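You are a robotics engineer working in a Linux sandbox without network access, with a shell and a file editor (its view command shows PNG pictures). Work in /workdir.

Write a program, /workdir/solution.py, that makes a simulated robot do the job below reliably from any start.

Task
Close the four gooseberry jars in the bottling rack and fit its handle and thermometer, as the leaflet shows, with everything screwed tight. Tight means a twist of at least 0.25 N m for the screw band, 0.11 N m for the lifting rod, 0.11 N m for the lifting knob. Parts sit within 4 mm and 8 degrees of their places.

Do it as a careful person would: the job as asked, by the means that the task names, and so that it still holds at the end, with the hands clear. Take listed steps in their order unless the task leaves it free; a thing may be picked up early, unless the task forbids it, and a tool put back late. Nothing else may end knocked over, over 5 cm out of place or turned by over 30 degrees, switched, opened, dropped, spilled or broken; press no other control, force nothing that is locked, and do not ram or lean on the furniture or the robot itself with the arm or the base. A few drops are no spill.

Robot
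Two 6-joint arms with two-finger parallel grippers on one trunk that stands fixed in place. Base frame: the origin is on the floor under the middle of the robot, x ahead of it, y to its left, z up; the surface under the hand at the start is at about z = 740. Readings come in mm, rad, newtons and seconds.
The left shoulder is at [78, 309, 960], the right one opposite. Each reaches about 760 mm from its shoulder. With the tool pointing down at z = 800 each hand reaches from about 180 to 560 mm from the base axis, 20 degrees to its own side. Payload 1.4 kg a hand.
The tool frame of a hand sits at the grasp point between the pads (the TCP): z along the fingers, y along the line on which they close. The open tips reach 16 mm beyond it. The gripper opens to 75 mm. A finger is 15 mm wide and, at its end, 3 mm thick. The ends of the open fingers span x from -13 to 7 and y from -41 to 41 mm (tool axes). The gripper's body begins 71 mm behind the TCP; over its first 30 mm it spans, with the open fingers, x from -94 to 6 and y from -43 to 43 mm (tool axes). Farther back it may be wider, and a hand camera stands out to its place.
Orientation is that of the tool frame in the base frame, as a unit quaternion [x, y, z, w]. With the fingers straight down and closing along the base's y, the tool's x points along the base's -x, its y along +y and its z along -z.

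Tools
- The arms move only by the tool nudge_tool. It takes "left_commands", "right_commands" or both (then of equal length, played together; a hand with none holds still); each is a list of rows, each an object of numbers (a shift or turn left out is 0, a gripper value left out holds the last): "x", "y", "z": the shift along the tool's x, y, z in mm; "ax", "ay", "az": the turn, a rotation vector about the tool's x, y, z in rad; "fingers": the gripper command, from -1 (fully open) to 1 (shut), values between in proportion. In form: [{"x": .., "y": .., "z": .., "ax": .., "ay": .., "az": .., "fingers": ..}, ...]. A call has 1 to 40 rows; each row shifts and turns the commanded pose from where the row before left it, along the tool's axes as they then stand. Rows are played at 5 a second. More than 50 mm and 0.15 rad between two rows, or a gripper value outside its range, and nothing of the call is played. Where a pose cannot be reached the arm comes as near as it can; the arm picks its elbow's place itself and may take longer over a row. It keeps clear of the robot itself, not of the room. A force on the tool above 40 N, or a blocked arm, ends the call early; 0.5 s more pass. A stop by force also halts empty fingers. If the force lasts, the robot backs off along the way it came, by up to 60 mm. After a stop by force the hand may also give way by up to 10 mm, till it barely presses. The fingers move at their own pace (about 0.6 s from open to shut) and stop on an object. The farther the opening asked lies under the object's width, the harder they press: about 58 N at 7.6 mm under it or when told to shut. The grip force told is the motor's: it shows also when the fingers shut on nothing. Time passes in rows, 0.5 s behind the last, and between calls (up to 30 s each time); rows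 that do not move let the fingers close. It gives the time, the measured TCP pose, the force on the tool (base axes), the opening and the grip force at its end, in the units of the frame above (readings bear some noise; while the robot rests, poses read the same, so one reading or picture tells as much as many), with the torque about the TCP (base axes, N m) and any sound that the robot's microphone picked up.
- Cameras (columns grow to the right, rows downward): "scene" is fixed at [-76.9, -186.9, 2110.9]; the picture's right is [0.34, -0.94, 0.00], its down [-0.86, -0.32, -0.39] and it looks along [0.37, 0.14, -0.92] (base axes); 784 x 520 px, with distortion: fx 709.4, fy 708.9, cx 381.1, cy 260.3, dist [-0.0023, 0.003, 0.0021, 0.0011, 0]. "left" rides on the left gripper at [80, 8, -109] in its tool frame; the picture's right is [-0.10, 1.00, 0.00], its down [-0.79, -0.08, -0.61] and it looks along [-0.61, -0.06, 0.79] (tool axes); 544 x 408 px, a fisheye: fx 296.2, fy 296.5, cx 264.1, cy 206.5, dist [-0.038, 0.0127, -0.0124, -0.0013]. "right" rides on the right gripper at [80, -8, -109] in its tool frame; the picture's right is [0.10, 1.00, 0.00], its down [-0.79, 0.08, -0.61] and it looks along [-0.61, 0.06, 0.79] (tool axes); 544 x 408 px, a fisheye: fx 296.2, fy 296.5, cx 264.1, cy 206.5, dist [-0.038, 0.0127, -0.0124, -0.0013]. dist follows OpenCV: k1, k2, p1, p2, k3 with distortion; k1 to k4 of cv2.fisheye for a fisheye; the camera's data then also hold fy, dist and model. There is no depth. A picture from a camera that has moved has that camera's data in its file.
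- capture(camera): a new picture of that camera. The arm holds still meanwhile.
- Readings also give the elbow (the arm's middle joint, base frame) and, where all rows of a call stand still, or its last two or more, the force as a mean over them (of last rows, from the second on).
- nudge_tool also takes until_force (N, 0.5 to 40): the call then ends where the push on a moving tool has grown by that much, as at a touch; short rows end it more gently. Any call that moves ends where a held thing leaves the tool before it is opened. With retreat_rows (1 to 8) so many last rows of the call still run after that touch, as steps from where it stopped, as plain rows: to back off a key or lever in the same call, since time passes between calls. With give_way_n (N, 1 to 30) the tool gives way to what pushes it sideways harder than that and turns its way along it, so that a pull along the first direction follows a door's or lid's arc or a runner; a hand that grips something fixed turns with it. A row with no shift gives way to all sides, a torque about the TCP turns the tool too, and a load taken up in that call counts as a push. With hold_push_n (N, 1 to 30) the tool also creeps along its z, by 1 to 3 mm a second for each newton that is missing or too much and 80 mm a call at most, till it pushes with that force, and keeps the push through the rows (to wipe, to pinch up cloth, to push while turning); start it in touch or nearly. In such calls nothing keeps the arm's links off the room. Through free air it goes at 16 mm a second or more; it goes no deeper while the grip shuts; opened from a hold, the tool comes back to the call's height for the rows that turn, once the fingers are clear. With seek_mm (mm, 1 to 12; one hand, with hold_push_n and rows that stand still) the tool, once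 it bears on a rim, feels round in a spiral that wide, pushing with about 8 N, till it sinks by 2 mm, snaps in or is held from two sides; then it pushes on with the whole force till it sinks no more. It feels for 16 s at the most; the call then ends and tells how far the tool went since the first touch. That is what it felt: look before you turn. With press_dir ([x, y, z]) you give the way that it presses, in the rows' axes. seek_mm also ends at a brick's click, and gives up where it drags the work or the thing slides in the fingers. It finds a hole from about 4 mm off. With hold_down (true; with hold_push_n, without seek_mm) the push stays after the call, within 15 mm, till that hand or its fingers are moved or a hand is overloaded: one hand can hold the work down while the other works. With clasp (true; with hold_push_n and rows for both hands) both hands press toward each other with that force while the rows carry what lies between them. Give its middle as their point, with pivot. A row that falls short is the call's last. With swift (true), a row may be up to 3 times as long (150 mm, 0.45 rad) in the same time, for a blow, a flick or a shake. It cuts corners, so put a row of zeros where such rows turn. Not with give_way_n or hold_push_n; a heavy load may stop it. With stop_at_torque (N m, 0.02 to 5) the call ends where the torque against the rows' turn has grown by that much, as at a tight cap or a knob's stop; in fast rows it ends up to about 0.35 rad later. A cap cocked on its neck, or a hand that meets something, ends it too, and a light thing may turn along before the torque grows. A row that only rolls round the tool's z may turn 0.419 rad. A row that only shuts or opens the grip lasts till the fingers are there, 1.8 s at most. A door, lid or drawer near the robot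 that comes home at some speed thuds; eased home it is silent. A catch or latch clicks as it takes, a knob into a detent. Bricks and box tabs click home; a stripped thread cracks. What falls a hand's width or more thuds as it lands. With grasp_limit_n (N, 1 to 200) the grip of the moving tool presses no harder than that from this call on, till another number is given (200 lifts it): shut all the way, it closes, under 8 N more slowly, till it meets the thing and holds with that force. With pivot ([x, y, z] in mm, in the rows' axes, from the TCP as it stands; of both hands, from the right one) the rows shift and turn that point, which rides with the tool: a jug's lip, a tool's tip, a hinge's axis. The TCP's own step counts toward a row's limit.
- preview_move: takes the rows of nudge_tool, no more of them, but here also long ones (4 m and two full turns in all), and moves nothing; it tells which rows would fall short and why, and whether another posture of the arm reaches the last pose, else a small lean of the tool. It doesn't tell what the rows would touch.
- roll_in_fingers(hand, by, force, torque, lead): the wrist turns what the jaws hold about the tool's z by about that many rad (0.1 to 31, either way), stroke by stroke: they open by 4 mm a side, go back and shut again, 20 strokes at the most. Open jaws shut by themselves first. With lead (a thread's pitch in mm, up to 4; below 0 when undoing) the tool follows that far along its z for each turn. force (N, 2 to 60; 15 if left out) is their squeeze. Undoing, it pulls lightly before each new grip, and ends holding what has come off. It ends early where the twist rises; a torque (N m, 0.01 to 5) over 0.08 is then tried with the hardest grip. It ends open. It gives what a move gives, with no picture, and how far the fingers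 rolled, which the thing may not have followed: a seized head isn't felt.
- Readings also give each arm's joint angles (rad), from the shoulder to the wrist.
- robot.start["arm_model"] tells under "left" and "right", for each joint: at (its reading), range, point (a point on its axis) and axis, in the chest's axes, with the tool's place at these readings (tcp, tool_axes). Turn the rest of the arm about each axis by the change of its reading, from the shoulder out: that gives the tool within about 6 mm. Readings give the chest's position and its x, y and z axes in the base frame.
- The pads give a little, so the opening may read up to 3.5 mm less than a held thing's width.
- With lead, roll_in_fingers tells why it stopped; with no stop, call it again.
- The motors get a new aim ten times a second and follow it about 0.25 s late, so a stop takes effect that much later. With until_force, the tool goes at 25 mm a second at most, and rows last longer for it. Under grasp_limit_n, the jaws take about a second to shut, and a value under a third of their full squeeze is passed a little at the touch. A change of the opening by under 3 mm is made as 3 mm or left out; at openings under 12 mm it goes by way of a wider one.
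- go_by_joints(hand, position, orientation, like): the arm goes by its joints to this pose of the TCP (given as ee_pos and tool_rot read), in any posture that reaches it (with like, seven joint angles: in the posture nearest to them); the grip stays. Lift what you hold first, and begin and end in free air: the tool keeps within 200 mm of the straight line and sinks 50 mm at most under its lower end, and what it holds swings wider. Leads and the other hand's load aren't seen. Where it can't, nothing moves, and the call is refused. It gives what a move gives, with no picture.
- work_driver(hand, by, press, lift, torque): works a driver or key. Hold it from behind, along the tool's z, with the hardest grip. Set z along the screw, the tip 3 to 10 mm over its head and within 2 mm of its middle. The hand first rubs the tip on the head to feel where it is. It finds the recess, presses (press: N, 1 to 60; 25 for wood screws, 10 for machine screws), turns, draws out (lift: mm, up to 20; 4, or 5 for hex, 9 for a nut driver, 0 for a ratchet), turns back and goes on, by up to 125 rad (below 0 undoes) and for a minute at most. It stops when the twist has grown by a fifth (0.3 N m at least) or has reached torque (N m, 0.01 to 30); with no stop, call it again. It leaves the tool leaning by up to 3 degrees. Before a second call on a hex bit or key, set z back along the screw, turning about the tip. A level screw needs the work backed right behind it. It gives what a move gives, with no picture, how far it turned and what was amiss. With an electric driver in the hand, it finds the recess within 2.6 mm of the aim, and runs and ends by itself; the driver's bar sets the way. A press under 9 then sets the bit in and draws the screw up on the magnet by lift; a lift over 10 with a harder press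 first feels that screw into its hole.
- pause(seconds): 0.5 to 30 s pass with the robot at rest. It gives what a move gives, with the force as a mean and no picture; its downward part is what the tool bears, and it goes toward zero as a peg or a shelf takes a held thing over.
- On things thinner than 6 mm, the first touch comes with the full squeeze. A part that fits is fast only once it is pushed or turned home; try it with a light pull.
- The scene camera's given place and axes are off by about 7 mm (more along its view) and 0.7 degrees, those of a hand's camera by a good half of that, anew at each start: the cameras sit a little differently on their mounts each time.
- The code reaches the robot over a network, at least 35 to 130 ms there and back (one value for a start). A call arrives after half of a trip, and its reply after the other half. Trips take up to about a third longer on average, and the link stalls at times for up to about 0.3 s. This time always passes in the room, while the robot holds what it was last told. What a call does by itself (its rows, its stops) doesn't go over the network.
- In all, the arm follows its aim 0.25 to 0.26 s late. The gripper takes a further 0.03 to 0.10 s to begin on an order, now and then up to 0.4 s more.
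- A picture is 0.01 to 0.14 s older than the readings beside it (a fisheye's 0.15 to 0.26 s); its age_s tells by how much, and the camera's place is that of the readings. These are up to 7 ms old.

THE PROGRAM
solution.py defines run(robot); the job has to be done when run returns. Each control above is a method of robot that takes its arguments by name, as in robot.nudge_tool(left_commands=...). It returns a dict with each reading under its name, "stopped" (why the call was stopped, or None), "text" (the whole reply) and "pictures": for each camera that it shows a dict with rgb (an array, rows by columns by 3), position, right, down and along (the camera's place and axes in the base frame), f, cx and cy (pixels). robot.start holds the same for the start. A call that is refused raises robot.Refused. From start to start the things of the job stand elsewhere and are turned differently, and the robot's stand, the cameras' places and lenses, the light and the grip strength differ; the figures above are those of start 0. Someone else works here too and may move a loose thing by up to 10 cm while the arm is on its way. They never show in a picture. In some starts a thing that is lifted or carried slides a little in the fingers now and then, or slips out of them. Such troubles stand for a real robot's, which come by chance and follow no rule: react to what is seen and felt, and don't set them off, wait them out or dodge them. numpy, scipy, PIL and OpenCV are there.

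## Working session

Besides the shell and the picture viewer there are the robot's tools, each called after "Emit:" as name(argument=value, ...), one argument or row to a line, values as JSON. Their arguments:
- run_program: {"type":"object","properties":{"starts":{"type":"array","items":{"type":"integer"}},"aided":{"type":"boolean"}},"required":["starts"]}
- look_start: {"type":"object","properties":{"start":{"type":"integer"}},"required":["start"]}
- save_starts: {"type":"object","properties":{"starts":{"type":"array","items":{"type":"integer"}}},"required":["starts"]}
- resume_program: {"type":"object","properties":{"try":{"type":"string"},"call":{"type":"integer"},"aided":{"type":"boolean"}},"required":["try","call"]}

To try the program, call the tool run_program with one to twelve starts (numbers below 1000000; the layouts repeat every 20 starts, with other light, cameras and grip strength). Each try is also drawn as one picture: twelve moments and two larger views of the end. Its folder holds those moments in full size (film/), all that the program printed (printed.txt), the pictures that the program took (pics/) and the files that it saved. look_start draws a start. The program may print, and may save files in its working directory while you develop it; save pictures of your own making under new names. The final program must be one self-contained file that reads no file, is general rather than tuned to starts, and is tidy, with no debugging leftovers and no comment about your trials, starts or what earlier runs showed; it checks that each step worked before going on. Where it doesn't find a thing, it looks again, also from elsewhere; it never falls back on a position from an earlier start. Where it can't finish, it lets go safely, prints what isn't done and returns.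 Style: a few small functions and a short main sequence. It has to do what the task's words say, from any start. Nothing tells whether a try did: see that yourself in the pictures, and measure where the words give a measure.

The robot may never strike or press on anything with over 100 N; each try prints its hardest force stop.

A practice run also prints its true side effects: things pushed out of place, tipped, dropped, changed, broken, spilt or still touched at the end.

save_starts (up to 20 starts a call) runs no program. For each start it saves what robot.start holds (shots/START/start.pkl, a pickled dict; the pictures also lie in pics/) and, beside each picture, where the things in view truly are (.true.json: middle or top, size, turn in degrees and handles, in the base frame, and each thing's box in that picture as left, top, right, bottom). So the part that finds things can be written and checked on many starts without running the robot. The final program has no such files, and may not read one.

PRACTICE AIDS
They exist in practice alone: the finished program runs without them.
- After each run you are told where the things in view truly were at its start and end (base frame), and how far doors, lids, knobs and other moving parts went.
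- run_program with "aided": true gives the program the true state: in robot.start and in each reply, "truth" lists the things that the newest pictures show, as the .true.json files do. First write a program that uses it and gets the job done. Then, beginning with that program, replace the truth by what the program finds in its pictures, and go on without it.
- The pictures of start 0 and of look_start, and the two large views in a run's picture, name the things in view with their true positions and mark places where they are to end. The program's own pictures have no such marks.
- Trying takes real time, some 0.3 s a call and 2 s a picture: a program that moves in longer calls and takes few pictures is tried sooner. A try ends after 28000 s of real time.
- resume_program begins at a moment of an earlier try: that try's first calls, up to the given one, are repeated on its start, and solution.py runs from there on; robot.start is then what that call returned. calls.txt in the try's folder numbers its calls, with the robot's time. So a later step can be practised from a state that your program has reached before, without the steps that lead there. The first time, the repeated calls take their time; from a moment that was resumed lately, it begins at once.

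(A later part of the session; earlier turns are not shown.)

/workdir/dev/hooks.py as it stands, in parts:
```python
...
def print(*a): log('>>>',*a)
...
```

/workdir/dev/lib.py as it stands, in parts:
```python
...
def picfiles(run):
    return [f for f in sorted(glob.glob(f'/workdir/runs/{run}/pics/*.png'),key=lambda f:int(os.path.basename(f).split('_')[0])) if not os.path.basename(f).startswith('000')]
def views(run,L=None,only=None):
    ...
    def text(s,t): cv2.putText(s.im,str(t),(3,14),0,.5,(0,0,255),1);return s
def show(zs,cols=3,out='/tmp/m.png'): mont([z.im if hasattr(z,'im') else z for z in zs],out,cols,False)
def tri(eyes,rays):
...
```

Emit:
run_program(
  starts=[110,111,112,113,114,115,116,117,118,119],
)

```text
start 110: the program ran to its end; ended at 2486 s after 1317 calls; force stops 0; side effects: none; picture: runs/068_start110/film.png
truly, at the start (base frame, mm): bottling rack middle [448.0, -35.0, 765.0], turned -93.0 degrees; gooseberry jar middle [310.0, -426.0, 776.0], turned 86.0 degrees; rubber ring middle [335.0, 135.0, 764.0], turned -90.0 degrees; glass lid middle [605.0, 44.0, 751.0], turned -141.0 degrees; gooseberry jar middle [607.0, -75.0, 776.0], turned 99.0 degrees; rubber ring middle [410.0, 135.0, 764.0], turned -90.0 degrees; glass lid middle [410.0, 210.0, 761.0], turned -90.0 degrees; gooseberry jar middle [490.0, -237.0, 786.0], turned -70.0 degrees; rubber ring middle [485.0, 135.0, 764.0], turned -90.0 degrees; glass lid middle [485.0, 210.0, 761.0], turned -90.0 degrees; gooseberry jar middle [618.0, -181.0, 782.0], turned 113.0 degrees; rubber ring middle [560.0, 135.0, 764.0], turned -90.0 degrees; glass lid middle [620.0, 347.0, 751.0], turned 117.0 degrees; bottling thermometer middle [560.0, 285.0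, 821.0], turned -90.0 degrees; screw band middle [397.0, -206.0, 760.0], turned -24.0 degrees; screw band middle [410.0, -333.0, 760.0], turned -90.0 degrees
truly, at the end (base frame, mm): bottling rack middle [448.0, -35.0, 765.0], turned -93.0 degrees; gooseberry jar middle [498.0, 9.0, 784.0], turned 146.0 degrees; rubber ring middle [492.0, -86.0, 820.0], turned -129.0 degrees; glass lid middle [403.0, 13.0, 824.0], turned -152.0 degrees; gooseberry jar middle [403.0, 13.0, 784.0], turned 86.0 degrees; rubber ring middle [498.0, 9.0, 820.0], turned -52.0 degrees; glass lid middle [498.0, 9.0, 824.0], turned -73.0 degrees; gooseberry jar middle [491.0, -85.0, 784.0], turned -31.0 degrees; rubber ring middle [398.0, -81.0, 820.0], turned -168.0 degrees; glass lid middle [491.0, -86.0, 824.0], turned -135.0 degrees; gooseberry jar middle [398.0, -81.0, 784.0], turned 146.0 degrees; rubber ring middle [403.0, 14.0, 820.0], turned -150.0 degrees; glass lid middle [398.0, -82.0, 824.0], turned 76.0 degrees; bottling thermometer middle [523.0, -39.0, 819.0], turned -131.0 degrees; screw band middle [398.0, -81.0, 817.0], turned 160.0 degrees; screw band middle [403.0, 13.0, 817.0], turned 129.0 degrees
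Trying again: the jar is not where it was.
Trying again: the jar is not where it was.
Trying again: no jar is to be seen.
Trying again: the fingers did not get the ring.
Trying again: the ring has slipped.
All done.

start 111: the program ran to its end; ended at 2176 s after 1160 calls; force stops 0; side effects: none; picture: runs/068_start111/film.png
truly, at the start (base frame, mm): bottling rack middle [516.0, -75.0, 765.0], turned -84.0 degrees; gooseberry jar middle [664.0, -138.0, 776.0], turned 0.0 degrees; rubber ring middle [391.0, 108.0, 764.0], turned -84.0 degrees; glass lid middle [395.0, 329.0, 751.0], turned -74.0 degrees; gooseberry jar middle [349.0, -415.0, 786.0], turned 10.0 degrees; rubber ring middle [466.0, 117.0, 764.0], turned -84.0 degrees; glass lid middle [457.0, 191.0, 761.0], turned -84.0 degrees; gooseberry jar middle [391.0, -284.0, 786.0], turned 24.0 degrees; rubber ring middle [540.0, 125.0, 764.0], turned -84.0 degrees; glass lid middle [532.0, 200.0, 761.0], turned -84.0 degrees; gooseberry jar middle [353.0, -164.0, 776.0], turned -18.0 degrees; rubber ring middle [615.0, 134.0, 764.0], turned -84.0 degrees; glass lid middle [339.0, 221.0, 761.0], turned -84.0 degrees; bottling thermometer middle [598.0, 283.0, 821.0], turned -84.0 degrees; screw band middle [639.0, -458.0, 750.0], turned 16.0 degrees; screw band middle [457.0, -397.0, 760.0], turned -85.0 degrees
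truly, at the end (base frame, mm): bottling rack middle [516.0, -75.0, 765.0], turned -84.0 degrees; gooseberry jar middle [464.0, -33.0, 784.0], turned -25.0 degrees; glass lid middle [558.0, -23.0, 824.0], turned -117.0 degrees; gooseberry jar middle [558.0, -22.0, 784.0], turned 35.0 degrees; rubber ring middle [559.0, -22.0, 820.0], turned -120.0 degrees; glass lid middle [464.0, -33.0, 824.0], turned -76.0 degrees; gooseberry jar middle [567.0, -116.0, 784.0], turned 33.0 degrees; rubber ring middle [473.0, -126.0, 820.0], turned -111.0 degrees; glass lid middle [474.0, -127.0, 824.0], turned -134.0 degrees; gooseberry jar middle [474.0, -126.0, 784.0], turned -26.0 degrees; rubber ring middle [464.0, -33.0, 820.0], turned 175.0 degrees; glass lid middle [567.0, -116.0, 824.0], turned -125.0 degrees; bottling thermometer middle [592.0, -67.0, 819.0], turned -104.0 degrees; screw band middle [464.0, -33.0, 817.0], turned -123.0 degrees; screw band middle [567.0, -116.0, 817.0], turned 118.0 degrees; screw band middle [474.0, -126.0, 817.0], turned 115.0 degrees
All done.

start 112: the program ran to its end; ended at 2180 s after 1150 calls; force stops 0; side effects: none; picture: runs/068_start112/film.png
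truly, at the start (base frame, mm): bottling rack middle [424.0, -96.0, 765.0], turned -89.0 degrees; gooseberry jar middle [249.0, -369.0, 786.0], turned 12.0 degrees; rubber ring middle [282.0, 134.0, 764.0], turned -94.0 degrees; glass lid middle [275.0, 256.0, 761.0], turned 145.0 degrees; gooseberry jar middle [247.0, -203.0, 781.0], turned 97.0 degrees; rubber ring middle [357.0, 129.0, 764.0], turned -94.0 degrees; glass lid middle [362.0, 204.0, 761.0], turned -94.0 degrees; gooseberry jar middle [326.0, -276.0, 786.0], turned 9.0 degrees; rubber ring middle [432.0, 124.0, 764.0], turned -94.0 degrees; glass lid middle [437.0, 199.0, 761.0], turned -94.0 degrees; gooseberry jar middle [571.0, -312.0, 782.0], turned 2.0 degrees; rubber ring middle [507.0, 119.0, 764.0], turned -94.0 degrees; glass lid middle [438.0, 293.0, 761.0], turned 151.0 degrees; bottling thermometer middle [517.0, 268.0, 821.0], turned -94.0 degrees; screw band middle [272.0, -129.0, 750.0], turned 27.0 degrees; screw band middle [354.0, -377.0, 760.0], turned -93.0 degrees
truly, at the end (base frame, mm): bottling rack middle [424.0, -96.0, 765.0], turned -89.0 degrees; gooseberry jar middle [378.0, -144.0, 784.0], turned 30.0 degrees; rubber ring middle [470.0, -48.0, 820.0], turned -148.0 degrees; glass lid middle [470.0, -142.0, 824.0], turned 94.0 degrees; gooseberry jar middle [470.0, -48.0, 784.0], turned 150.0 degrees; rubber ring middle [470.0, -142.0, 820.0], turned -111.0 degrees; glass lid middle [377.0, -144.0, 824.0], turned -133.0 degrees; gooseberry jar middle [471.0, -142.0, 784.0], turned 31.0 degrees; rubber ring middle [377.0, -144.0, 820.0], turned -162.0 degrees; glass lid middle [470.0, -47.0, 824.0], turned -125.0 degrees; gooseberry jar middle [378.0, -50.0, 784.0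], turned 90.0 degrees; rubber ring middle [377.0, -49.0, 820.0], turned -178.0 degrees; glass lid middle [377.0, -49.0, 824.0], turned 43.0 degrees; bottling thermometer middle [501.0, -94.0, 819.0], turned -131.0 degrees; screw band middle [378.0, -50.0, 817.0], turned -180.0 degrees; screw band middle [378.0, -144.0, 817.0], turned 117.0 degrees
Trying again: the fingers did not get the ring.
Trying again: the ring does not go over the lip.
All done.

start 113: the program ran to its end; ended at 2064 s after 1123 calls; force stops 0; side effects: none; picture: runs/068_start113/film.png
truly, at the start (base frame, mm): bottling rack middle [458.0, -62.0, 765.0], turned -90.0 degrees; gooseberry jar middle [375.0, -257.0, 786.0], turned -99.0 degrees; rubber ring middle [335.0, 135.0, 764.0], turned -90.0 degrees; glass lid middle [281.0, 301.0, 752.0], turned -100.0 degrees; gooseberry jar middle [584.0, -226.0, 786.0], turned -9.0 degrees; rubber ring middle [410.0, 135.0, 764.0], turned -90.0 degrees; glass lid middle [410.0, 210.0, 761.0], turned -90.0 degrees; gooseberry jar middle [604.0, -128.0, 776.0], turned 164.0 degrees; rubber ring middle [485.0, 135.0, 764.0], turned -90.0 degrees; glass lid middle [485.0, 210.0, 761.0], turned -90.0 degrees; gooseberry jar middle [299.0, -162.0, 776.0], turned 87.0 degrees; rubber ring middle [560.0, 135.0, 764.0], turned -90.0 degrees; glass lid middle [500.0, 377.0, 751.0], turned -165.0 degrees; bottling thermometer middle [560.0, 285.0, 821.0], turned -90.0 degrees; screw band middle [386.0, -421.0, 750.0], turned 176.0 degrees; screw band middle [410.0, -333.0, 760.0], turned -90.0 degrees
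truly, at the end (base frame, mm): bottling rack middle [457.0, -61.0, 765.0], turned -91.0 degrees; gooseberry jar middle [503.0, -108.0, 784.0], turned -29.0 degrees; rubber ring middle [503.0, -109.0, 820.0], turned -80.0 degrees; glass lid middle [412.0, -14.0, 824.0], turned -148.0 degrees; gooseberry jar middle [505.0, -14.0, 784.0], turned 29.0 degrees; rubber ring middle [506.0, -14.0, 820.0], turned -114.0 degrees; glass lid middle [410.0, -110.0, 824.0], turned -143.0 degrees; gooseberry jar middle [411.0, -14.0, 784.0], turned -153.0 degrees; rubber ring middle [410.0, -109.0, 820.0], turned -142.0 degrees; glass lid middle [506.0, -14.0, 824.0], turned -113.0 degrees; gooseberry jar middle [410.0, -108.0, 784.0], turned 28.0 degrees; rubber ring middle [411.0, -15.0, 820.0], turned 81.0 degrees; glass lid middle [504.0, -109.0, 824.0], turned 139.0 degrees; bottling thermometer middle [534.0, -62.0, 819.0], turned -128.0 degrees; screw band middle [505.0, -14.0, 817.0], turned 43.0 degrees; screw band middle [411.0, -14.0, 817.0], turned 123.0 degrees
Trying again: the lid is not where it was.
All done.

start 114: the program ran to its end; ended at 1505 s after 844 calls; force stops 1, the hardest at 40 N; side effects: none; picture: runs/068_start114/film.png
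truly, at the start (base frame, mm): bottling rack middle [536.0, -171.0, 765.0], turned -87.0 degrees; gooseberry jar middle [419.0, -378.0, 786.0], turned -46.0 degrees; rubber ring middle [385.0, -15.0, 764.0], turned -90.0 degrees; glass lid middle [390.0, 192.0, 755.0], turned 163.0 degrees; gooseberry jar middle [370.0, -186.0, 776.0], turned -176.0 degrees; rubber ring middle [460.0, -15.0, 764.0], turned -90.0 degrees; glass lid middle [460.0, 60.0, 761.0], turned -90.0 degrees; gooseberry jar middle [552.0, -407.0, 786.0], turned 178.0 degrees; rubber ring middle [535.0, -15.0, 764.0], turned -90.0 degrees; glass lid middle [535.0, 60.0, 761.0], turned -90.0 degrees; gooseberry jar middle [636.0, -351.0, 786.0], turned -45.0 degrees; rubber ring middle [610.0, -15.0, 764.0], turned -90.0 degrees; glass lid middle [513.0, 213.0, 751.0], turned 94.0 degrees; bottling thermometer middle [610.0, 135.0, 821.0], turned -90.0 degrees; screw band middle [376.0, -544.0, 757.0], turned -152.0 degrees; screw band middle [460.0, -483.0, 760.0], turned -90.0 degrees
truly, at the end (base frame, mm): bottling rack middle [536.0, -171.0, 765.0], turned -87.0 degrees; gooseberry jar middle [580.0, -122.0, 784.0], turned -27.0 degrees; rubber ring middle [586.0, -214.0, 820.0], turned -148.0 degrees; glass lid middle [391.0, 189.0, 754.0], turned 163.0 degrees; gooseberry jar middle [491.0, -219.0, 784.0], turned 151.0 degrees; rubber ring middle [580.0, -122.0, 820.0], turned -114.0 degrees; glass lid middle [467.0, 54.0, 761.0], turned -90.0 degrees; gooseberry jar middle [585.0, -214.0, 784.0], turned -86.0 degrees; rubber ring middle [491.0, -219.0, 820.0], turned -156.0 degrees; glass lid middle [540.0, 55.0, 761.0], turned -90.0 degrees; gooseberry jar middle [487.0, -127.0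, 784.0], turned -27.0 degrees; rubber ring middle [664.0, -6.0, 750.0], turned 73.0 degrees; glass lid middle [513.0, 213.0, 751.0], turned 94.0 degrees; bottling thermometer middle [617.0, 128.0, 821.0], turned -95.0 degrees; screw band middle [376.0, -544.0, 757.0], turned -152.0 degrees; screw band middle [460.0, -483.0, 760.0], turned -90.0 degrees
Trying again: the ring does not seem to sit right.
Trying again: the ring is not where it was.
Trying again: the fingers did not get the ring.
Trying again: the fingers did not get the ring.
Trying again: the ring is not where it was.
Trying again: no hand can take the ring.
Trying again: no hand can take the ring.
Trying again: no hand can take the ring.
Trying again: no hand can take the ring.
Trying again: no hand can take the ring.
Trying again: the ring is not where it was.
Trying again: the ring is not where it was.
Trying again: the ring is not where it was.
Trying again: the ring is not where it was.
Trying again: no ring is to be seen.
Trying again: no hand can take the ring.
Trying again: no hand can take the ring.
Trying again: no hand can take the ring.
Trying again: no hand can take the ring.
Trying again: no hand can take the ring.
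Trying again: the ring is not where it was.
Trying again: the ring is not where it was.
Not finished: a ring could not be fitted. Still to be fitted: 1 x ring, 4 x lid, 4 x band, 1 x thermometer, 1 x rod, 1 x knob

start 115: the program ran to its end; ended at 2134 s after 1192 calls; force stops 1, the hardest at 40 N; side effects: br ring2 on the floor; picture: runs/068_start115/film.png
truly, at the start (base frame, mm): bottling rack middle [519.0, 62.0, 765.0], turned -101.0 degrees; gooseberry jar middle [451.0, -124.0, 786.0], turned -41.0 degrees; rubber ring middle [384.0, 254.0, 764.0], turned -87.0 degrees; glass lid middle [394.0, 378.0, 761.0], turned -4.0 degrees; gooseberry jar middle [558.0, -155.0, 786.0], turned 107.0 degrees; rubber ring middle [459.0, 258.0, 764.0], turned -87.0 degrees; glass lid middle [455.0, 333.0, 761.0], turned -87.0 degrees; gooseberry jar middle [646.0, -73.0, 783.0], turned 177.0 degrees; rubber ring middle [534.0, 262.0, 764.0], turned -87.0 degrees; glass lid middle [530.0, 337.0, 761.0], turned -87.0 degrees; gooseberry jar middle [549.0, -314.0, 776.0], turned 133.0 degrees; rubber ring middle [609.0, 265.0, 764.0], turned -87.0 degrees; glass lid middle [662.0, 363.0, 752.0], turned -76.0 degrees; bottling thermometer middle [602.0, 415.0, 821.0], turned -87.0 degrees; screw band middle [360.0, -308.0, 756.0], turned 165.0 degrees; screw band middle [463.0, -239.0, 760.0], turned -86.0 degrees
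truly, at the end (base frame, mm): bottling rack middle [519.0, 62.0, 765.0], turned -101.0 degrees; gooseberry jar middle [574.0, 99.0, 784.0], turned 19.0 degrees; rubber ring middle [556.0, 6.0, 820.0], turned -94.0 degrees; glass lid middle [395.0, 379.0, 761.0], turned -4.0 degrees; gooseberry jar middle [465.0, 23.0, 784.0], turned 139.0 degrees; rubber ring middle [575.0, 99.0, 820.0], turned -67.0 degrees; glass lid middle [457.0, 331.0, 761.0], turned -107.0 degrees; gooseberry jar middle [482.0, 117.0, 784.0], turned 140.0 degrees; rubber ring middle [1882.0, 668.0, 2.0], turned 12.0 degrees; glass lid middle [531.0, 338.0, 761.0], turned -87.0 degrees; gooseberry jar middle [556.0, 7.0, 784.0], turned -161.0 degrees; rubber ring middle [465.0, 23.0, 820.0], turned -96.0 degrees; glass lid middle [663.0, 364.0, 752.0], turned -77.0 degrees; bottling thermometer middle [602.0, 416.0, 821.0], turned -84.0 degrees; screw band middle [359.0, -308.0, 756.0], turned 165.0 degrees; screw band middle [463.0, -239.0, 760.0], turned -86.0 degrees
Trying again: the left hand has met something on its way down.
Trying again: the ring has slipped.
Trying again: the ring is not where it was.
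Trying again: the ring is not where it was.
Trying again: the ring is not where it was.
Trying again: the ring is not where it was.
Trying again: the ring is not where it was.
Trying again: the ring is not where it was.
Trying again: the ring is not where it was.
Trying again: the ring is not where it was.
Trying again: no ring is to be seen.
Trying again: the ring is not where it was.
Trying again: the ring is not where it was.
Trying again: the ring is not where it was.
Trying again: the ring is not where it was.
Trying again: the ring is not where it was.
Trying again: the ring is not where it was.
Trying again: the ring is not where it was.
Trying again: the ring is not where it was.
Trying again: no ring is to be seen.
Trying again: the ring is not where it was.
Trying again: the ring is not where it was.
Trying again: the ring is not where it was.
Trying again: the ring is not where it was.
Not finished: a ring could not be fitted. Still to be fitted: 1 x ring, 4 x lid, 4 x band, 1 x thermometer, 1 x rod, 1 x knob

start 116: the program ran to its end; ended at 1978 s after 1109 calls; force stops 0; side effects: none; picture: runs/068_start116/film.png
truly, at the start (base frame, mm): bottling rack middle [511.0, -197.0, 765.0], turned -88.0 degrees; gooseberry jar middle [446.0, -582.0, 776.0], turned -54.0 degrees; rubber ring middle [385.0, -15.0, 764.0], turned -90.0 degrees; glass lid middle [651.0, -148.0, 751.0], turned -98.0 degrees; gooseberry jar middle [481.0, -355.0, 786.0], turned -84.0 degrees; rubber ring middle [460.0, -15.0, 764.0], turned -90.0 degrees; glass lid middle [460.0, 60.0, 761.0], turned -90.0 degrees; gooseberry jar middle [693.0, -376.0, 776.0], turned 173.0 degrees; rubber ring middle [535.0, -15.0, 764.0], turned -90.0 degrees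; glass lid middle [535.0, 60.0, 761.0], turned -90.0 degrees; gooseberry jar middle [361.0, -211.0, 776.0], turned 135.0 degrees; rubber ring middle [610.0, -15.0, 764.0], turned -90.0 degrees; glass lid middle [603.0, 216.0, 751.0], turned -144.0 degrees; bottling thermometer middle [610.0, 135.0, 821.0], turned -90.0 degrees; screw band middle [679.0, -554.0, 750.0], turned -19.0 degrees; screw band middle [460.0, -483.0, 760.0], turned -90.0 degrees
truly, at the end (base frame, mm): bottling rack middle [510.0, -197.0, 765.0], turned -88.0 degrees; gooseberry jar middle [464.0, -246.0, 784.0], turned -29.0 degrees; rubber ring middle [558.0, -242.0, 820.0], turned 167.0 degrees; glass lid middle [463.0, -246.0, 824.0], turned -110.0 degrees; gooseberry jar middle [559.0, -242.0, 784.0], turned -29.0 degrees; rubber ring middle [556.0, -149.0, 820.0], turned -35.0 degrees; glass lid middle [558.0, -242.0, 824.0], turned -80.0 degrees; gooseberry jar middle [462.0, -153.0, 784.0], turned -149.0 degrees; rubber ring middle [464.0, -246.0, 820.0], turned -131.0 degrees; glass lid middle [556.0, -149.0, 824.0], turned -109.0 degrees; gooseberry jar middle [555.0, -149.0, 784.0], turned 153.0 degrees; rubber ring middle [461.0, -153.0, 820.0], turned -122.0 degrees; glass lid middle [462.0, -154.0, 824.0], turned 169.0 degrees; bottling thermometer middle [587.0, -195.0, 819.0], turned -103.0 degrees; screw band middle [462.0, -153.0, 817.0], turned -167.0 degrees; screw band middle [559.0, -242.0, 817.0], turned 112.0 degrees
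Trying again: the jar is not where it was.
Trying again: the thermometer is no longer under the hand.
All done.

start 117: the program ran to its end; ended at 2403 s after 1597 calls; force stops 0; side effects: none; picture: runs/068_start117/film.png
truly, at the start (base frame, mm): bottling rack middle [394.0, 22.0, 765.0], turned -89.0 degrees; gooseberry jar middle [256.0, -375.0, 776.0], turned 160.0 degrees; rubber ring middle [285.0, 185.0, 764.0], turned -90.0 degrees; glass lid middle [251.0, 1.0, 751.0], turned 3.0 degrees; gooseberry jar middle [551.0, -88.0, 776.0], turned -90.0 degrees; rubber ring middle [360.0, 185.0, 764.0], turned -90.0 degrees; glass lid middle [360.0, 260.0, 761.0], turned -90.0 degrees; gooseberry jar middle [601.0, -336.0, 776.0], turned -56.0 degrees; rubber ring middle [435.0, 185.0, 764.0], turned -90.0 degrees; glass lid middle [435.0, 260.0, 761.0], turned -90.0 degrees; gooseberry jar middle [491.0, -365.0, 776.0], turned 117.0 degrees; rubber ring middle [510.0, 185.0, 764.0], turned -90.0 degrees; glass lid middle [601.0, 374.0, 751.0], turned 52.0 degrees; bottling thermometer middle [510.0, 335.0, 821.0], turned -90.0 degrees; screw band middle [273.0, -118.0, 756.0], turned -115.0 degrees; screw band middle [360.0, -283.0, 760.0], turned -90.0 degrees
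truly, at the end (base frame, mm): bottling rack middle [394.0, 22.0, 765.0], turned -89.0 degrees; gooseberry jar middle [349.0, -26.0, 784.0], turned -149.0 degrees; glass lid middle [442.0, -25.0, 824.0], turned -41.0 degrees; gooseberry jar middle [440.0, 70.0, 784.0], turned -27.0 degrees; rubber ring middle [350.0, -26.0, 820.0], turned -121.0 degrees; glass lid middle [350.0, -25.0, 824.0], turned -115.0 degrees; gooseberry jar middle [346.0, 68.0, 784.0], turned 29.0 degrees; rubber ring middle [441.0, 70.0, 820.0], turned -136.0 degrees; glass lid middle [440.0, 70.0, 824.0], turned -112.0 degrees; gooseberry jar middle [441.0, -24.0, 784.0], turned -148.0 degrees; rubber ring middle [441.0, -23.0, 820.0], turned -137.0 degrees; bottling thermometer middle [454.0, 9.0, 816.0], turned -136.0 degrees; screw band middle [440.0, 70.0, 817.0], turned 31.0 degrees; screw band middle [441.0, -24.0, 817.0], turned 105.0 degrees; screw band middle [349.0, -26.0, 817.0], turned 108.0 degrees; screw band middle [346.0, 68.0, 817.0], turned 121.0 degrees
Trying again: the fingers did not get the ring.
Trying again: the band does not seem to sit right.
Trying again: the band is not where it was.
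Trying again: the band is no longer under the hand.
Trying again: the band is not where it was.
Trying again: the thermometer does not seem to sit right.
Trying again: the thermometer is not where it was.
Trying again: the thermometer is not where it was.
Trying again: the thermometer is not where it was.
Trying again: no thermometer is to be seen.
Trying again: no thermometer is to be seen.
Trying again: no thermometer is to be seen.
Trying again: no thermometer is to be seen.
Trying again: no thermometer is to be seen.
Trying again: no thermometer is to be seen.
Trying again: no thermometer is to be seen.
Trying again: no thermometer is to be seen.
Trying again: no thermometer is to be seen.
Trying again: no thermometer is to be seen.
Trying again: no thermometer is to be seen.
Trying again: no thermometer is to be seen.
Trying again: no thermometer is to be seen.
Trying again: no thermometer is to be seen.
Trying again: no thermometer is to be seen.
Trying again: no thermometer is to be seen.
Not finished: a thermometer could not be fitted. Still to be fitted: 1 x thermometer, 1 x rod, 1 x knob

start 118: the program ran to its end; ended at 2443 s after 1284 calls; force stops 0; side effects: none; picture: runs/068_start118/film.png
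truly, at the start (base frame, mm): bottling rack middle [467.0, -28.0, 765.0], turned -88.0 degrees; gooseberry jar middle [308.0, -170.0, 781.0], turned 126.0 degrees; rubber ring middle [335.0, 135.0, 764.0], turned -90.0 degrees; glass lid middle [329.0, 376.0, 751.0], turned 54.0 degrees; gooseberry jar middle [449.0, -213.0, 786.0], turned 1.0 degrees; rubber ring middle [410.0, 135.0, 764.0], turned -90.0 degrees; glass lid middle [410.0, 210.0, 761.0], turned -90.0 degrees; gooseberry jar middle [621.0, -414.0, 776.0], turned 101.0 degrees; rubber ring middle [485.0, 135.0, 764.0], turned -90.0 degrees; glass lid middle [485.0, 210.0, 761.0], turned -90.0 degrees; gooseberry jar middle [627.0, -257.0, 782.0], turned 138.0 degrees; rubber ring middle [560.0, 135.0, 764.0], turned -90.0 degrees; glass lid middle [604.0, 34.0, 751.0], turned -110.0 degrees; bottling thermometer middle [560.0, 285.0, 821.0], turned -90.0 degrees; screw band middle [299.0, -315.0, 760.0], turned -4.0 degrees; screw band middle [410.0, -342.0, 760.0], turned -89.0 degrees
truly, at the end (base frame, mm): bottling rack middle [468.0, -29.0, 765.0], turned -88.0 degrees; gooseberry jar middle [423.0, -77.0, 784.0], turned 90.0 degrees; rubber ring middle [623.0, -74.0, 742.0], turned -124.0 degrees; glass lid middle [514.0, 19.0, 824.0], turned 0.0 degrees; gooseberry jar middle [516.0, -73.0, 784.0], turned 32.0 degrees; rubber ring middle [514.0, 19.0, 820.0], turned 128.0 degrees; glass lid middle [423.0, -77.0, 824.0], turned -153.0 degrees; gooseberry jar middle [513.0, 19.0, 784.0], turned 92.0 degrees; rubber ring middle [423.0, -78.0, 820.0], turned 168.0 degrees; glass lid middle [516.0, -73.0, 824.0], turned -118.0 degrees; gooseberry jar middle [419.0, 16.0, 784.0], turned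 -151.0 degrees; rubber ring middle [420.0, 16.0, 820.0], turned -159.0 degrees; glass lid middle [420.0, 16.0, 824.0], turned -131.0 degrees; bottling thermometer middle [543.0, -25.0, 819.0], turned -118.0 degrees; screw band middle [423.0, -77.0, 817.0], turned -167.0 degrees; screw band middle [516.0, -73.0, 816.0], turned 57.0 degrees
Trying again: the left hand was stopped on its way.
Trying again: the left hand was stopped on its way.
Trying again: the ring is not where it was.
Trying again: the left hand cannot reach [477. -15. 801.].
Trying again: the ring is no longer under the hand.
Trying again: the left hand cannot reach [478. -14. 801.].
Trying again: the left hand cannot reach [477. -15. 801.].
Trying again: the ring is no longer under the hand.
Trying again: the ring is no longer under the hand.
Trying again: the right hand has met something on its way down.
Trying again: the fingers did not get the ring.
Trying again: the fingers did not get the ring.
Trying again: the fingers did not get the ring.
All done.

start 119: the program ran to its end; ended at 2163 s after 1193 calls; force stops 0; side effects: none; picture: runs/068_start119/film.png
truly, at the start (base frame, mm): bottling rack middle [469.0, 61.0, 765.0], turned -93.0 degrees; gooseberry jar middle [579.0, -326.0, 776.0], turned 82.0 degrees; rubber ring middle [335.0, 235.0, 764.0], turned -90.0 degrees; glass lid middle [320.0, 337.0, 761.0], turned 41.0 degrees; gooseberry jar middle [298.0, -317.0, 776.0], turned 13.0 degrees; rubber ring middle [410.0, 235.0, 764.0], turned -90.0 degrees; glass lid middle [410.0, 310.0, 761.0], turned -90.0 degrees; gooseberry jar middle [305.0, 24.0, 776.0], turned 140.0 degrees; rubber ring middle [485.0, 235.0, 764.0], turned -90.0 degrees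; glass lid middle [485.0, 310.0, 761.0], turned -90.0 degrees; gooseberry jar middle [626.0, -131.0, 782.0], turned -80.0 degrees; rubber ring middle [560.0, 235.0, 764.0], turned -90.0 degrees; glass lid middle [469.0, 422.0, 761.0], turned -169.0 degrees; bottling thermometer middle [560.0, 385.0, 821.0], turned -90.0 degrees; screw band middle [527.0, -163.0, 760.0], turned 98.0 degrees; screw band middle [410.0, -233.0, 760.0], turned -90.0 degrees
truly, at the end (base frame, mm): bottling rack middle [469.0, 60.0, 765.0], turned -93.0 degrees; gooseberry jar middle [519.0, 103.0, 784.0], turned 146.0 degrees; rubber ring middle [514.0, 11.0, 820.0], turned 162.0 degrees; glass lid middle [520.0, 103.0, 824.0], turned 54.0 degrees; gooseberry jar middle [420.0, 15.0, 784.0], turned 86.0 degrees; rubber ring middle [519.0, 103.0, 820.0], turned -62.0 degrees; glass lid middle [421.0, 16.0, 824.0], turned -97.0 degrees; gooseberry jar middle [514.0, 12.0, 784.0], turned 146.0 degrees; rubber ring middle [419.0, 15.0, 820.0], turned -104.0 degrees; glass lid middle [515.0, 11.0, 824.0], turned -108.0 degrees; gooseberry jar middle [425.0, 109.0, 784.0], turned -95.0 degrees; rubber ring middle [426.0, 109.0, 820.0], turned -153.0 degrees; glass lid middle [426.0, 109.0, 824.0], turned 98.0 degrees; bottling thermometer middle [546.0, 56.0, 819.0], turned -131.0 degrees; screw band middle [519.0, 103.0, 817.0], turned -64.0 degrees; screw band middle [420.0, 15.0, 817.0], turned 116.0 degrees
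Trying again: the left hand has met something on its way down.
Trying again: the ring does not seem to sit right.
Trying again: the ring is not where it was.
Trying again: the ring has slipped.
All done.
```

```bash
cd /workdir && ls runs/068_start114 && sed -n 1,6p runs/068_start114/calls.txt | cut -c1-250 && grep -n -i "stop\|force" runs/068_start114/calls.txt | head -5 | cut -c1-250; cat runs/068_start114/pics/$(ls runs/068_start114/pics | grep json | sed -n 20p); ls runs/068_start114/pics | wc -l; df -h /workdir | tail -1
```

```text
calls.txt
film
film.png
pics
printed.txt
solution.py
1 2.2 s nudge_tool
2 4.2 s nudge_tool
3 4.3 s capture
4 6.3 s nudge_tool
5 6.4 s capture
6 8.4 s nudge_tool
{"position": [267.4, -501.6, 1077.1], "right": [0.4383, 0.8987, -0.014], "down": [0.6585, -0.3105, 0.6856], "along": [0.6118, -0.3097, -0.7279], "f": 296.2, "cx": 264.1, "cy": 206.5, "fy": 296.5, "dist": [-0.038, 0.0127, -0.0124, -0.0013], "model": "fisheye", "age_s": 0.25}612
/dev/vda        252G   14G   68G  18% /
```

View /workdir/runs/068_start114/film.png

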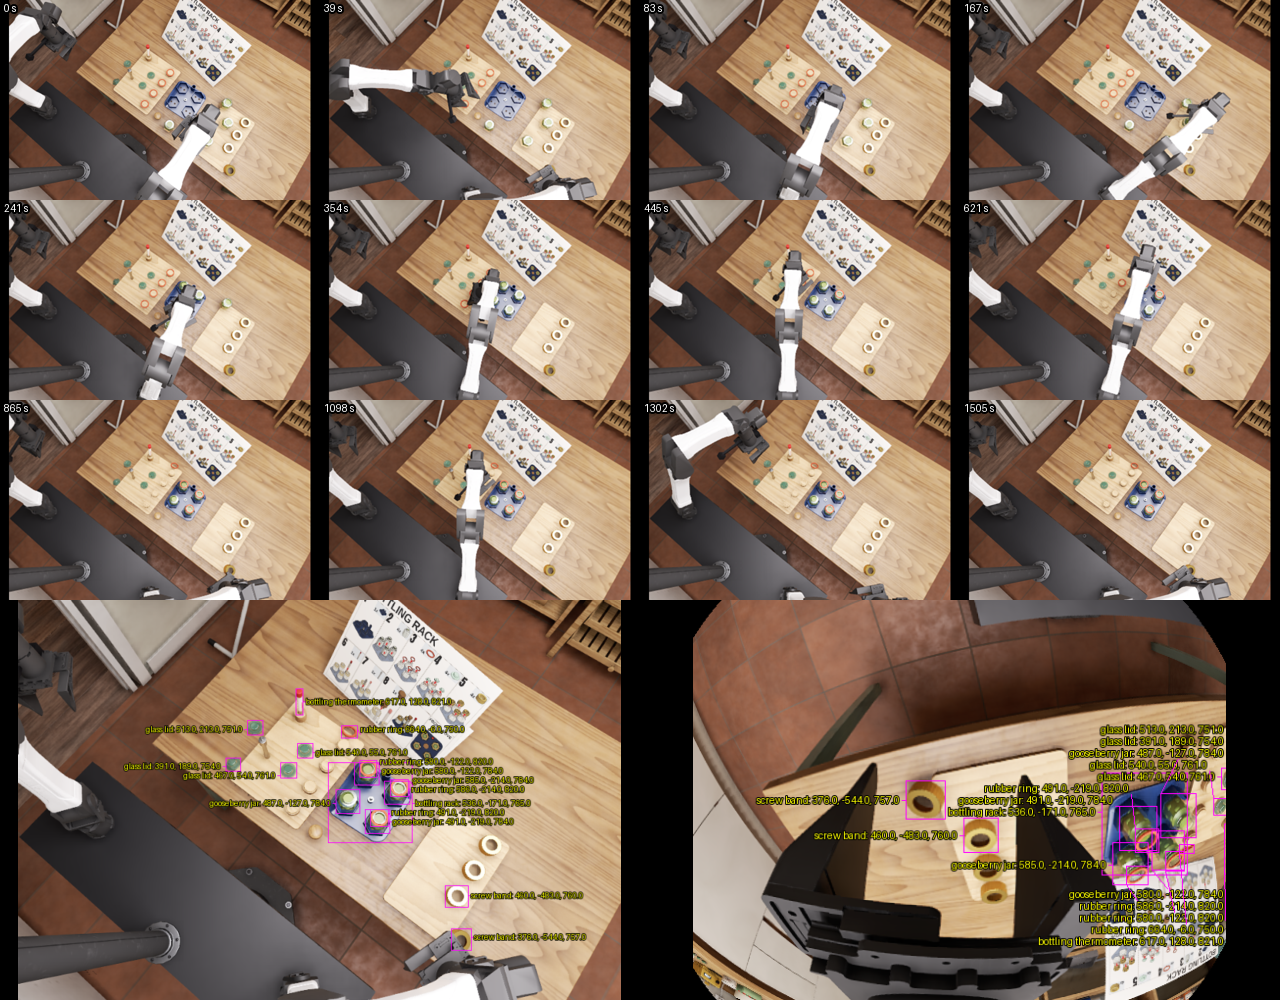

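```bash
cd /workdir && cat > dev/strip.py <<'EOF'
"""strip.py run from to [cols] [size]: montage of a clean run's pictures with call numbers"""
import sys,glob,os,cv2,json,numpy as np
run,a,b=sys.argv[1],int(sys.argv[2]),int(sys.argv[3]);cols=int(sys.argv[4]) if len(sys.argv)>4 else 6;W=int(sys.argv[5]) if len(sys.argv)>5 else 272
T={int(l.split()[0]):l.split()[1] for l in open(f'/workdir/runs/{run}/calls.txt') if l[0].isdigit()}
fs=sorted(glob.glob(f'/workdir/runs/{run}/pics/*.png'),key=lambda f:int(os.path.basename(f).split('_')[0]));ims=[]
for f in fs:
    n=int(os.path.basename(f).split('_')[0])
    if a<=n<=b:
        im=cv2.resize(cv2.imread(f),(W,W*3//4),interpolation=cv2.INTER_AREA);cv2.putText(im,f"{n}{os.path.basename(f).split('_')[1][0]} {T.get(n,'')}",(2,14),0,.5,(255,255,0),2);ims.append(im)
while len(ims)%cols: ims.append(np.zeros_like(ims[0]))
cv2.imwrite('/tmp/m.png',np.vstack([np.hstack(ims[i:i+cols]) for i in range(0,len(ims),cols)]));print(len(ims))
EOF
python - <<'EOF'
import glob,os,json
run='068_start114'
T={int(l.split()[0]):l.split()[1] for l in open(f'/workdir/runs/{run}/calls.txt') if l[0].isdigit()}
fs=sorted(glob.glob(f'/workdir/runs/{run}/pics/*.json'),key=lambda f:int(os.path.basename(f).split('_')[0]))
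print(' '.join(f"{os.path.basename(f)[:-5].split('_')[0]}@{T.get(int(os.path.basename(f).split('_')[0]),'')}" for f in fs[60:190:6]))
EOF
```

```text
203@381.5 234@423.8 274@500.8 302@543.2 331@572.6 344@602.6 357@620.5 369@638.2 399@698.7 433@743.8 472@842.1 511@909.0 536@964.8 548@983.3 561@996.3 573@1030.2 587@1048.8 599@1061.5 611@1107.0 625@1121.3 637@1133.9 649@1179.6
```

```bash
cd /workdir && python dev/strip.py 068_start114 440 530 6 300
```

```text
18
```

View /tmp/m.png

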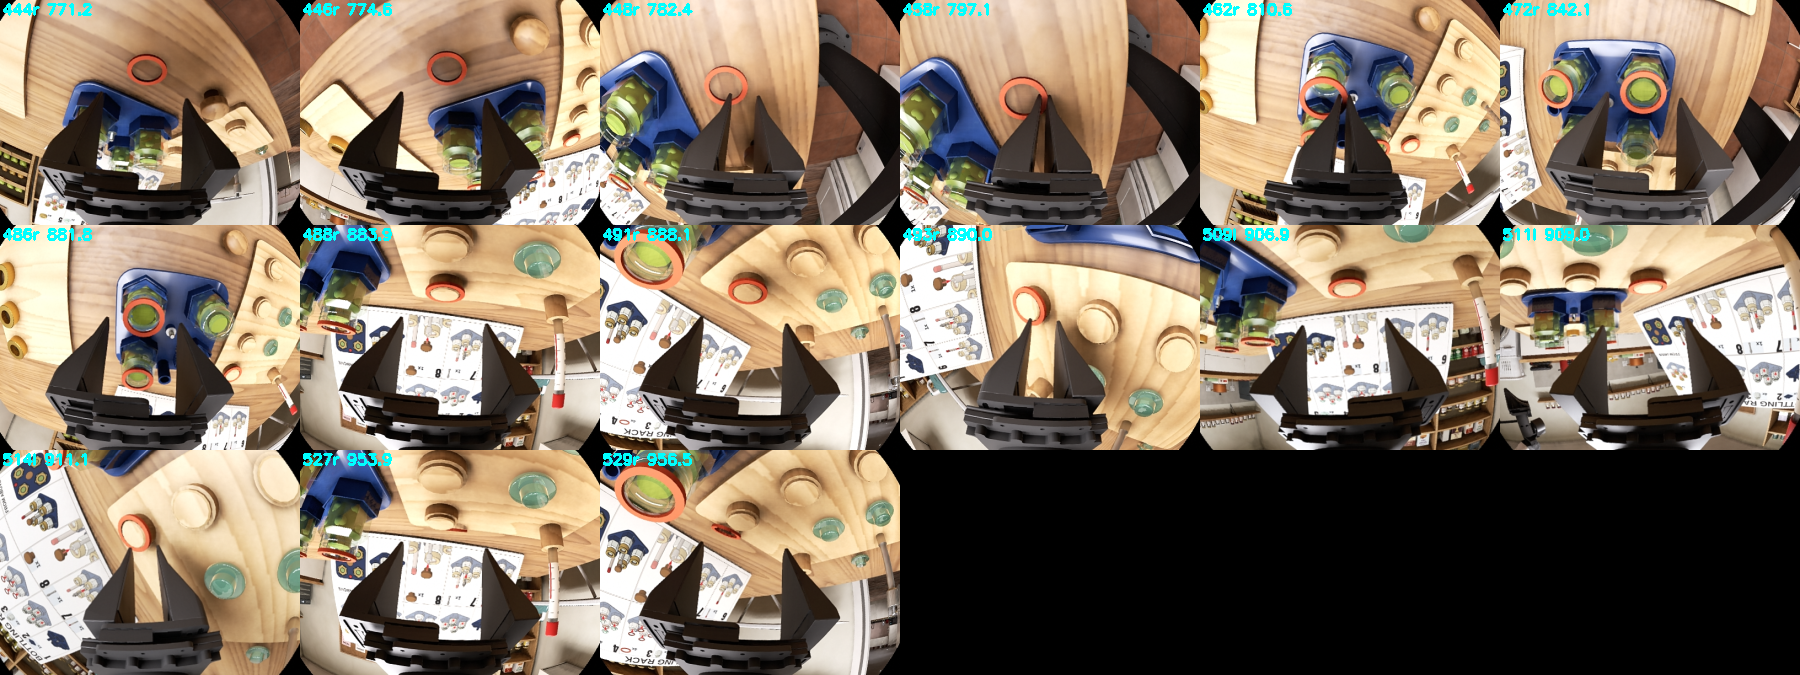

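```bash
cd /workdir && python dev/strip.py 068_start115 395 500 6 300
```

```text
42
```

View /tmp/m.png

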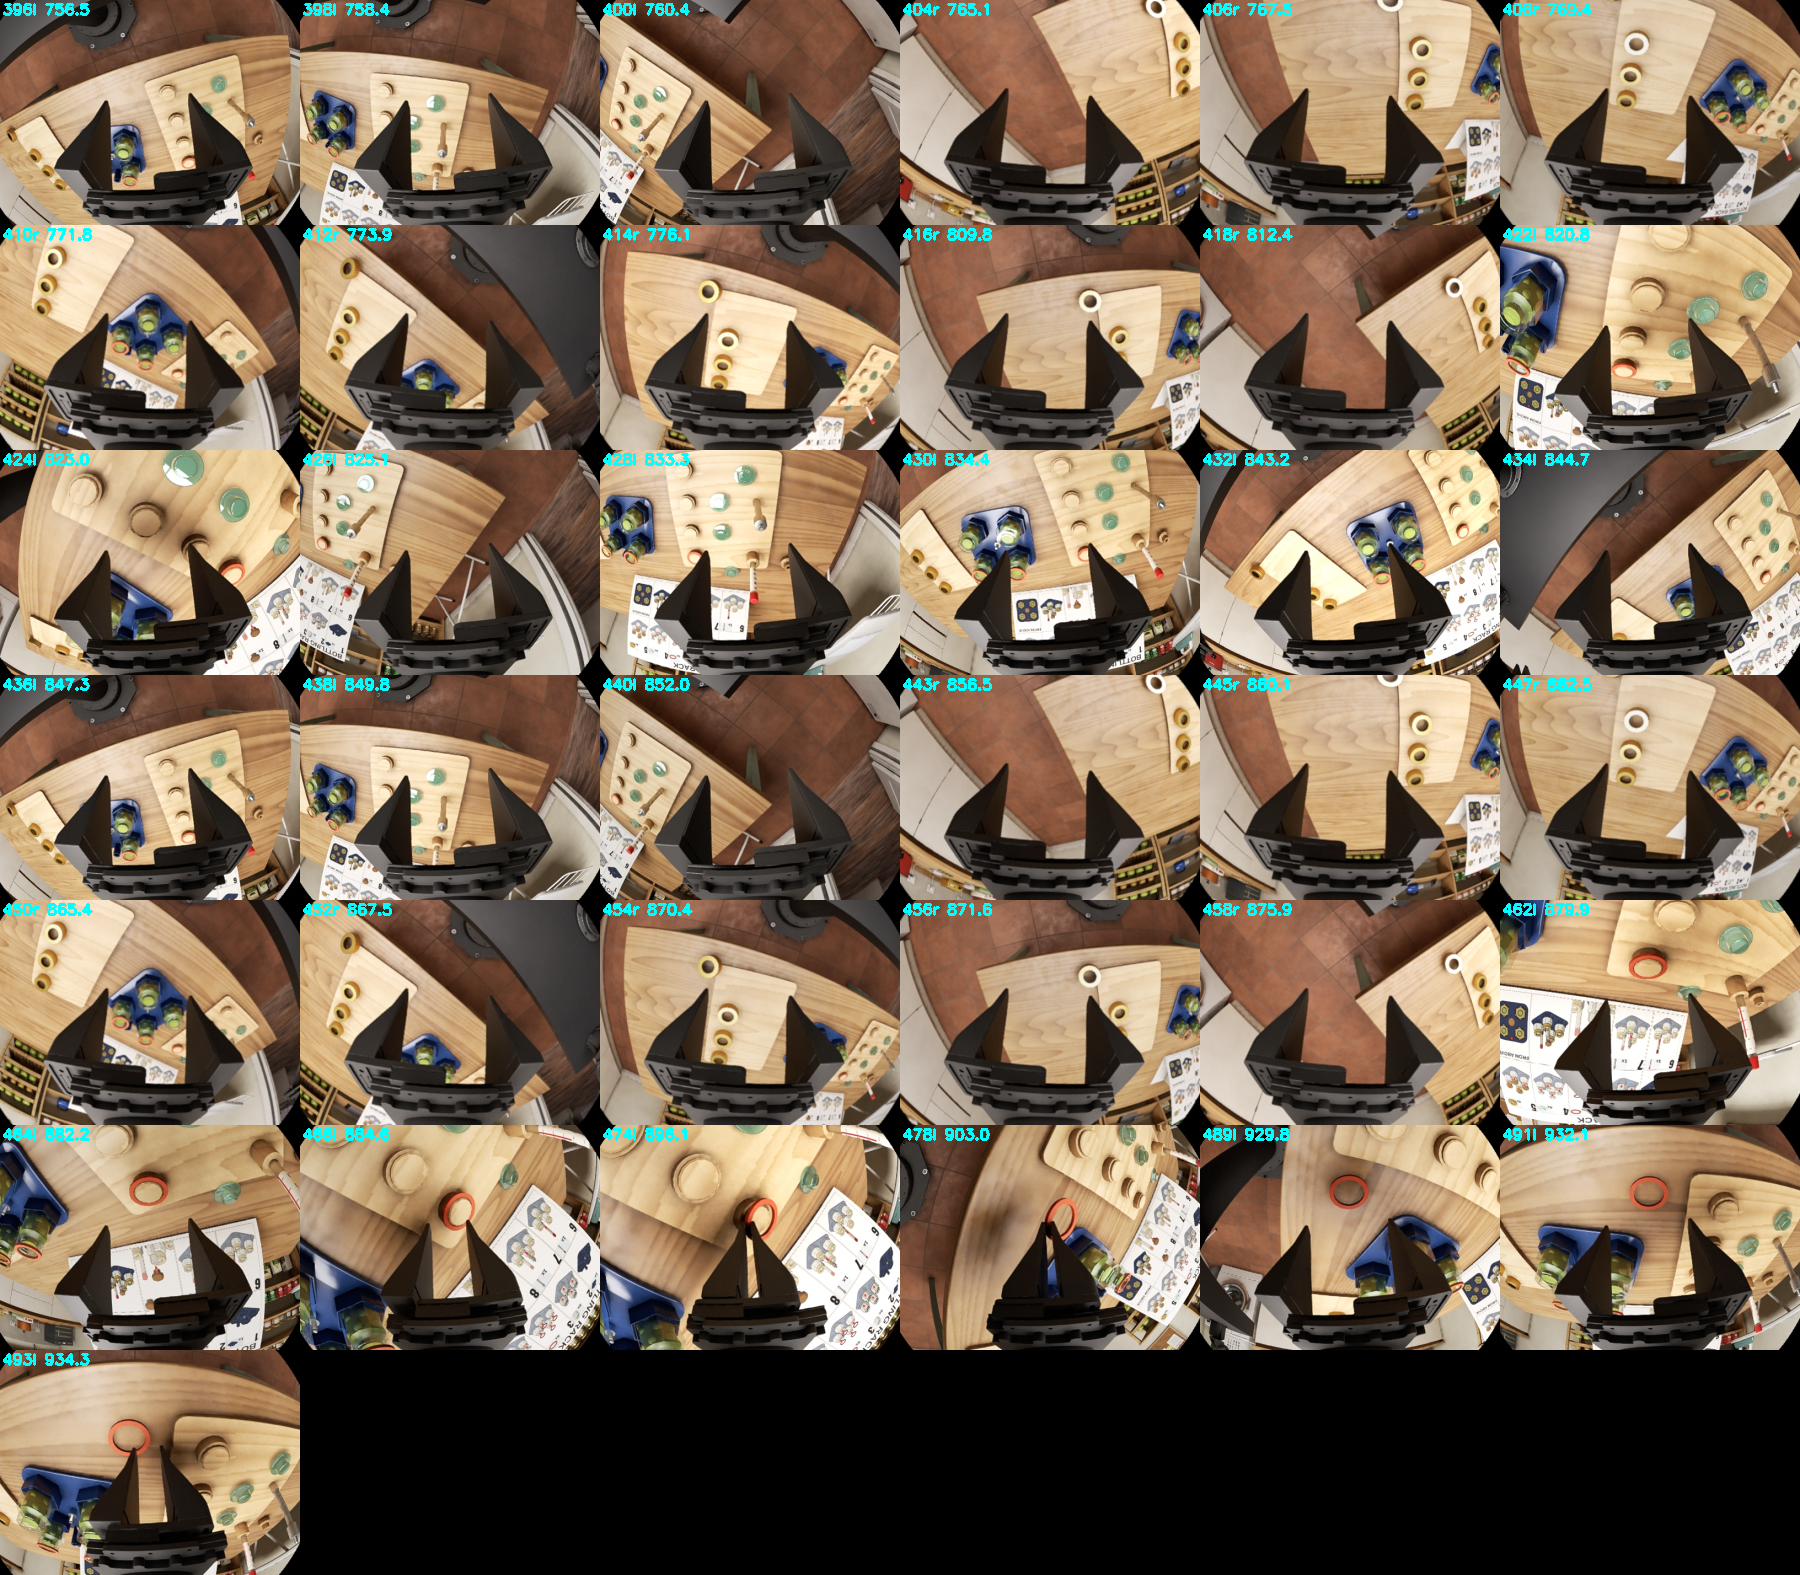

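```bash
cd /workdir && python dev/strip.py 068_start115 350 386 4 400; sed -n 358,382p runs/068_start115/calls.txt | tr '\n' ';'
```

```text
12
358 684.8 s nudge_tool;359 684.9 s capture;360 686.8 s nudge_tool;361 688.6 s nudge_tool;362 688.9 s capture;363 691.1 s nudge_tool;364 691.2 s capture;365 693.5 s nudge_tool;366 693.6 s capture;367 695.9 s nudge_tool;368 696.0 s capture;369 697.8 s nudge_tool;370 697.9 s capture;371 700.0 s nudge_tool;372 700.1 s capture;373 702.2 s nudge_tool;374 702.3 s capture;375 704.4 s nudge_tool;376 704.5 s capture;377 728.6 s nudge_tool;378 732.4 s nudge_tool;379 732.5 s capture;380 736.0 s nudge_tool;381 736.1 s capture;382 741.4 s nudge_tool;
```

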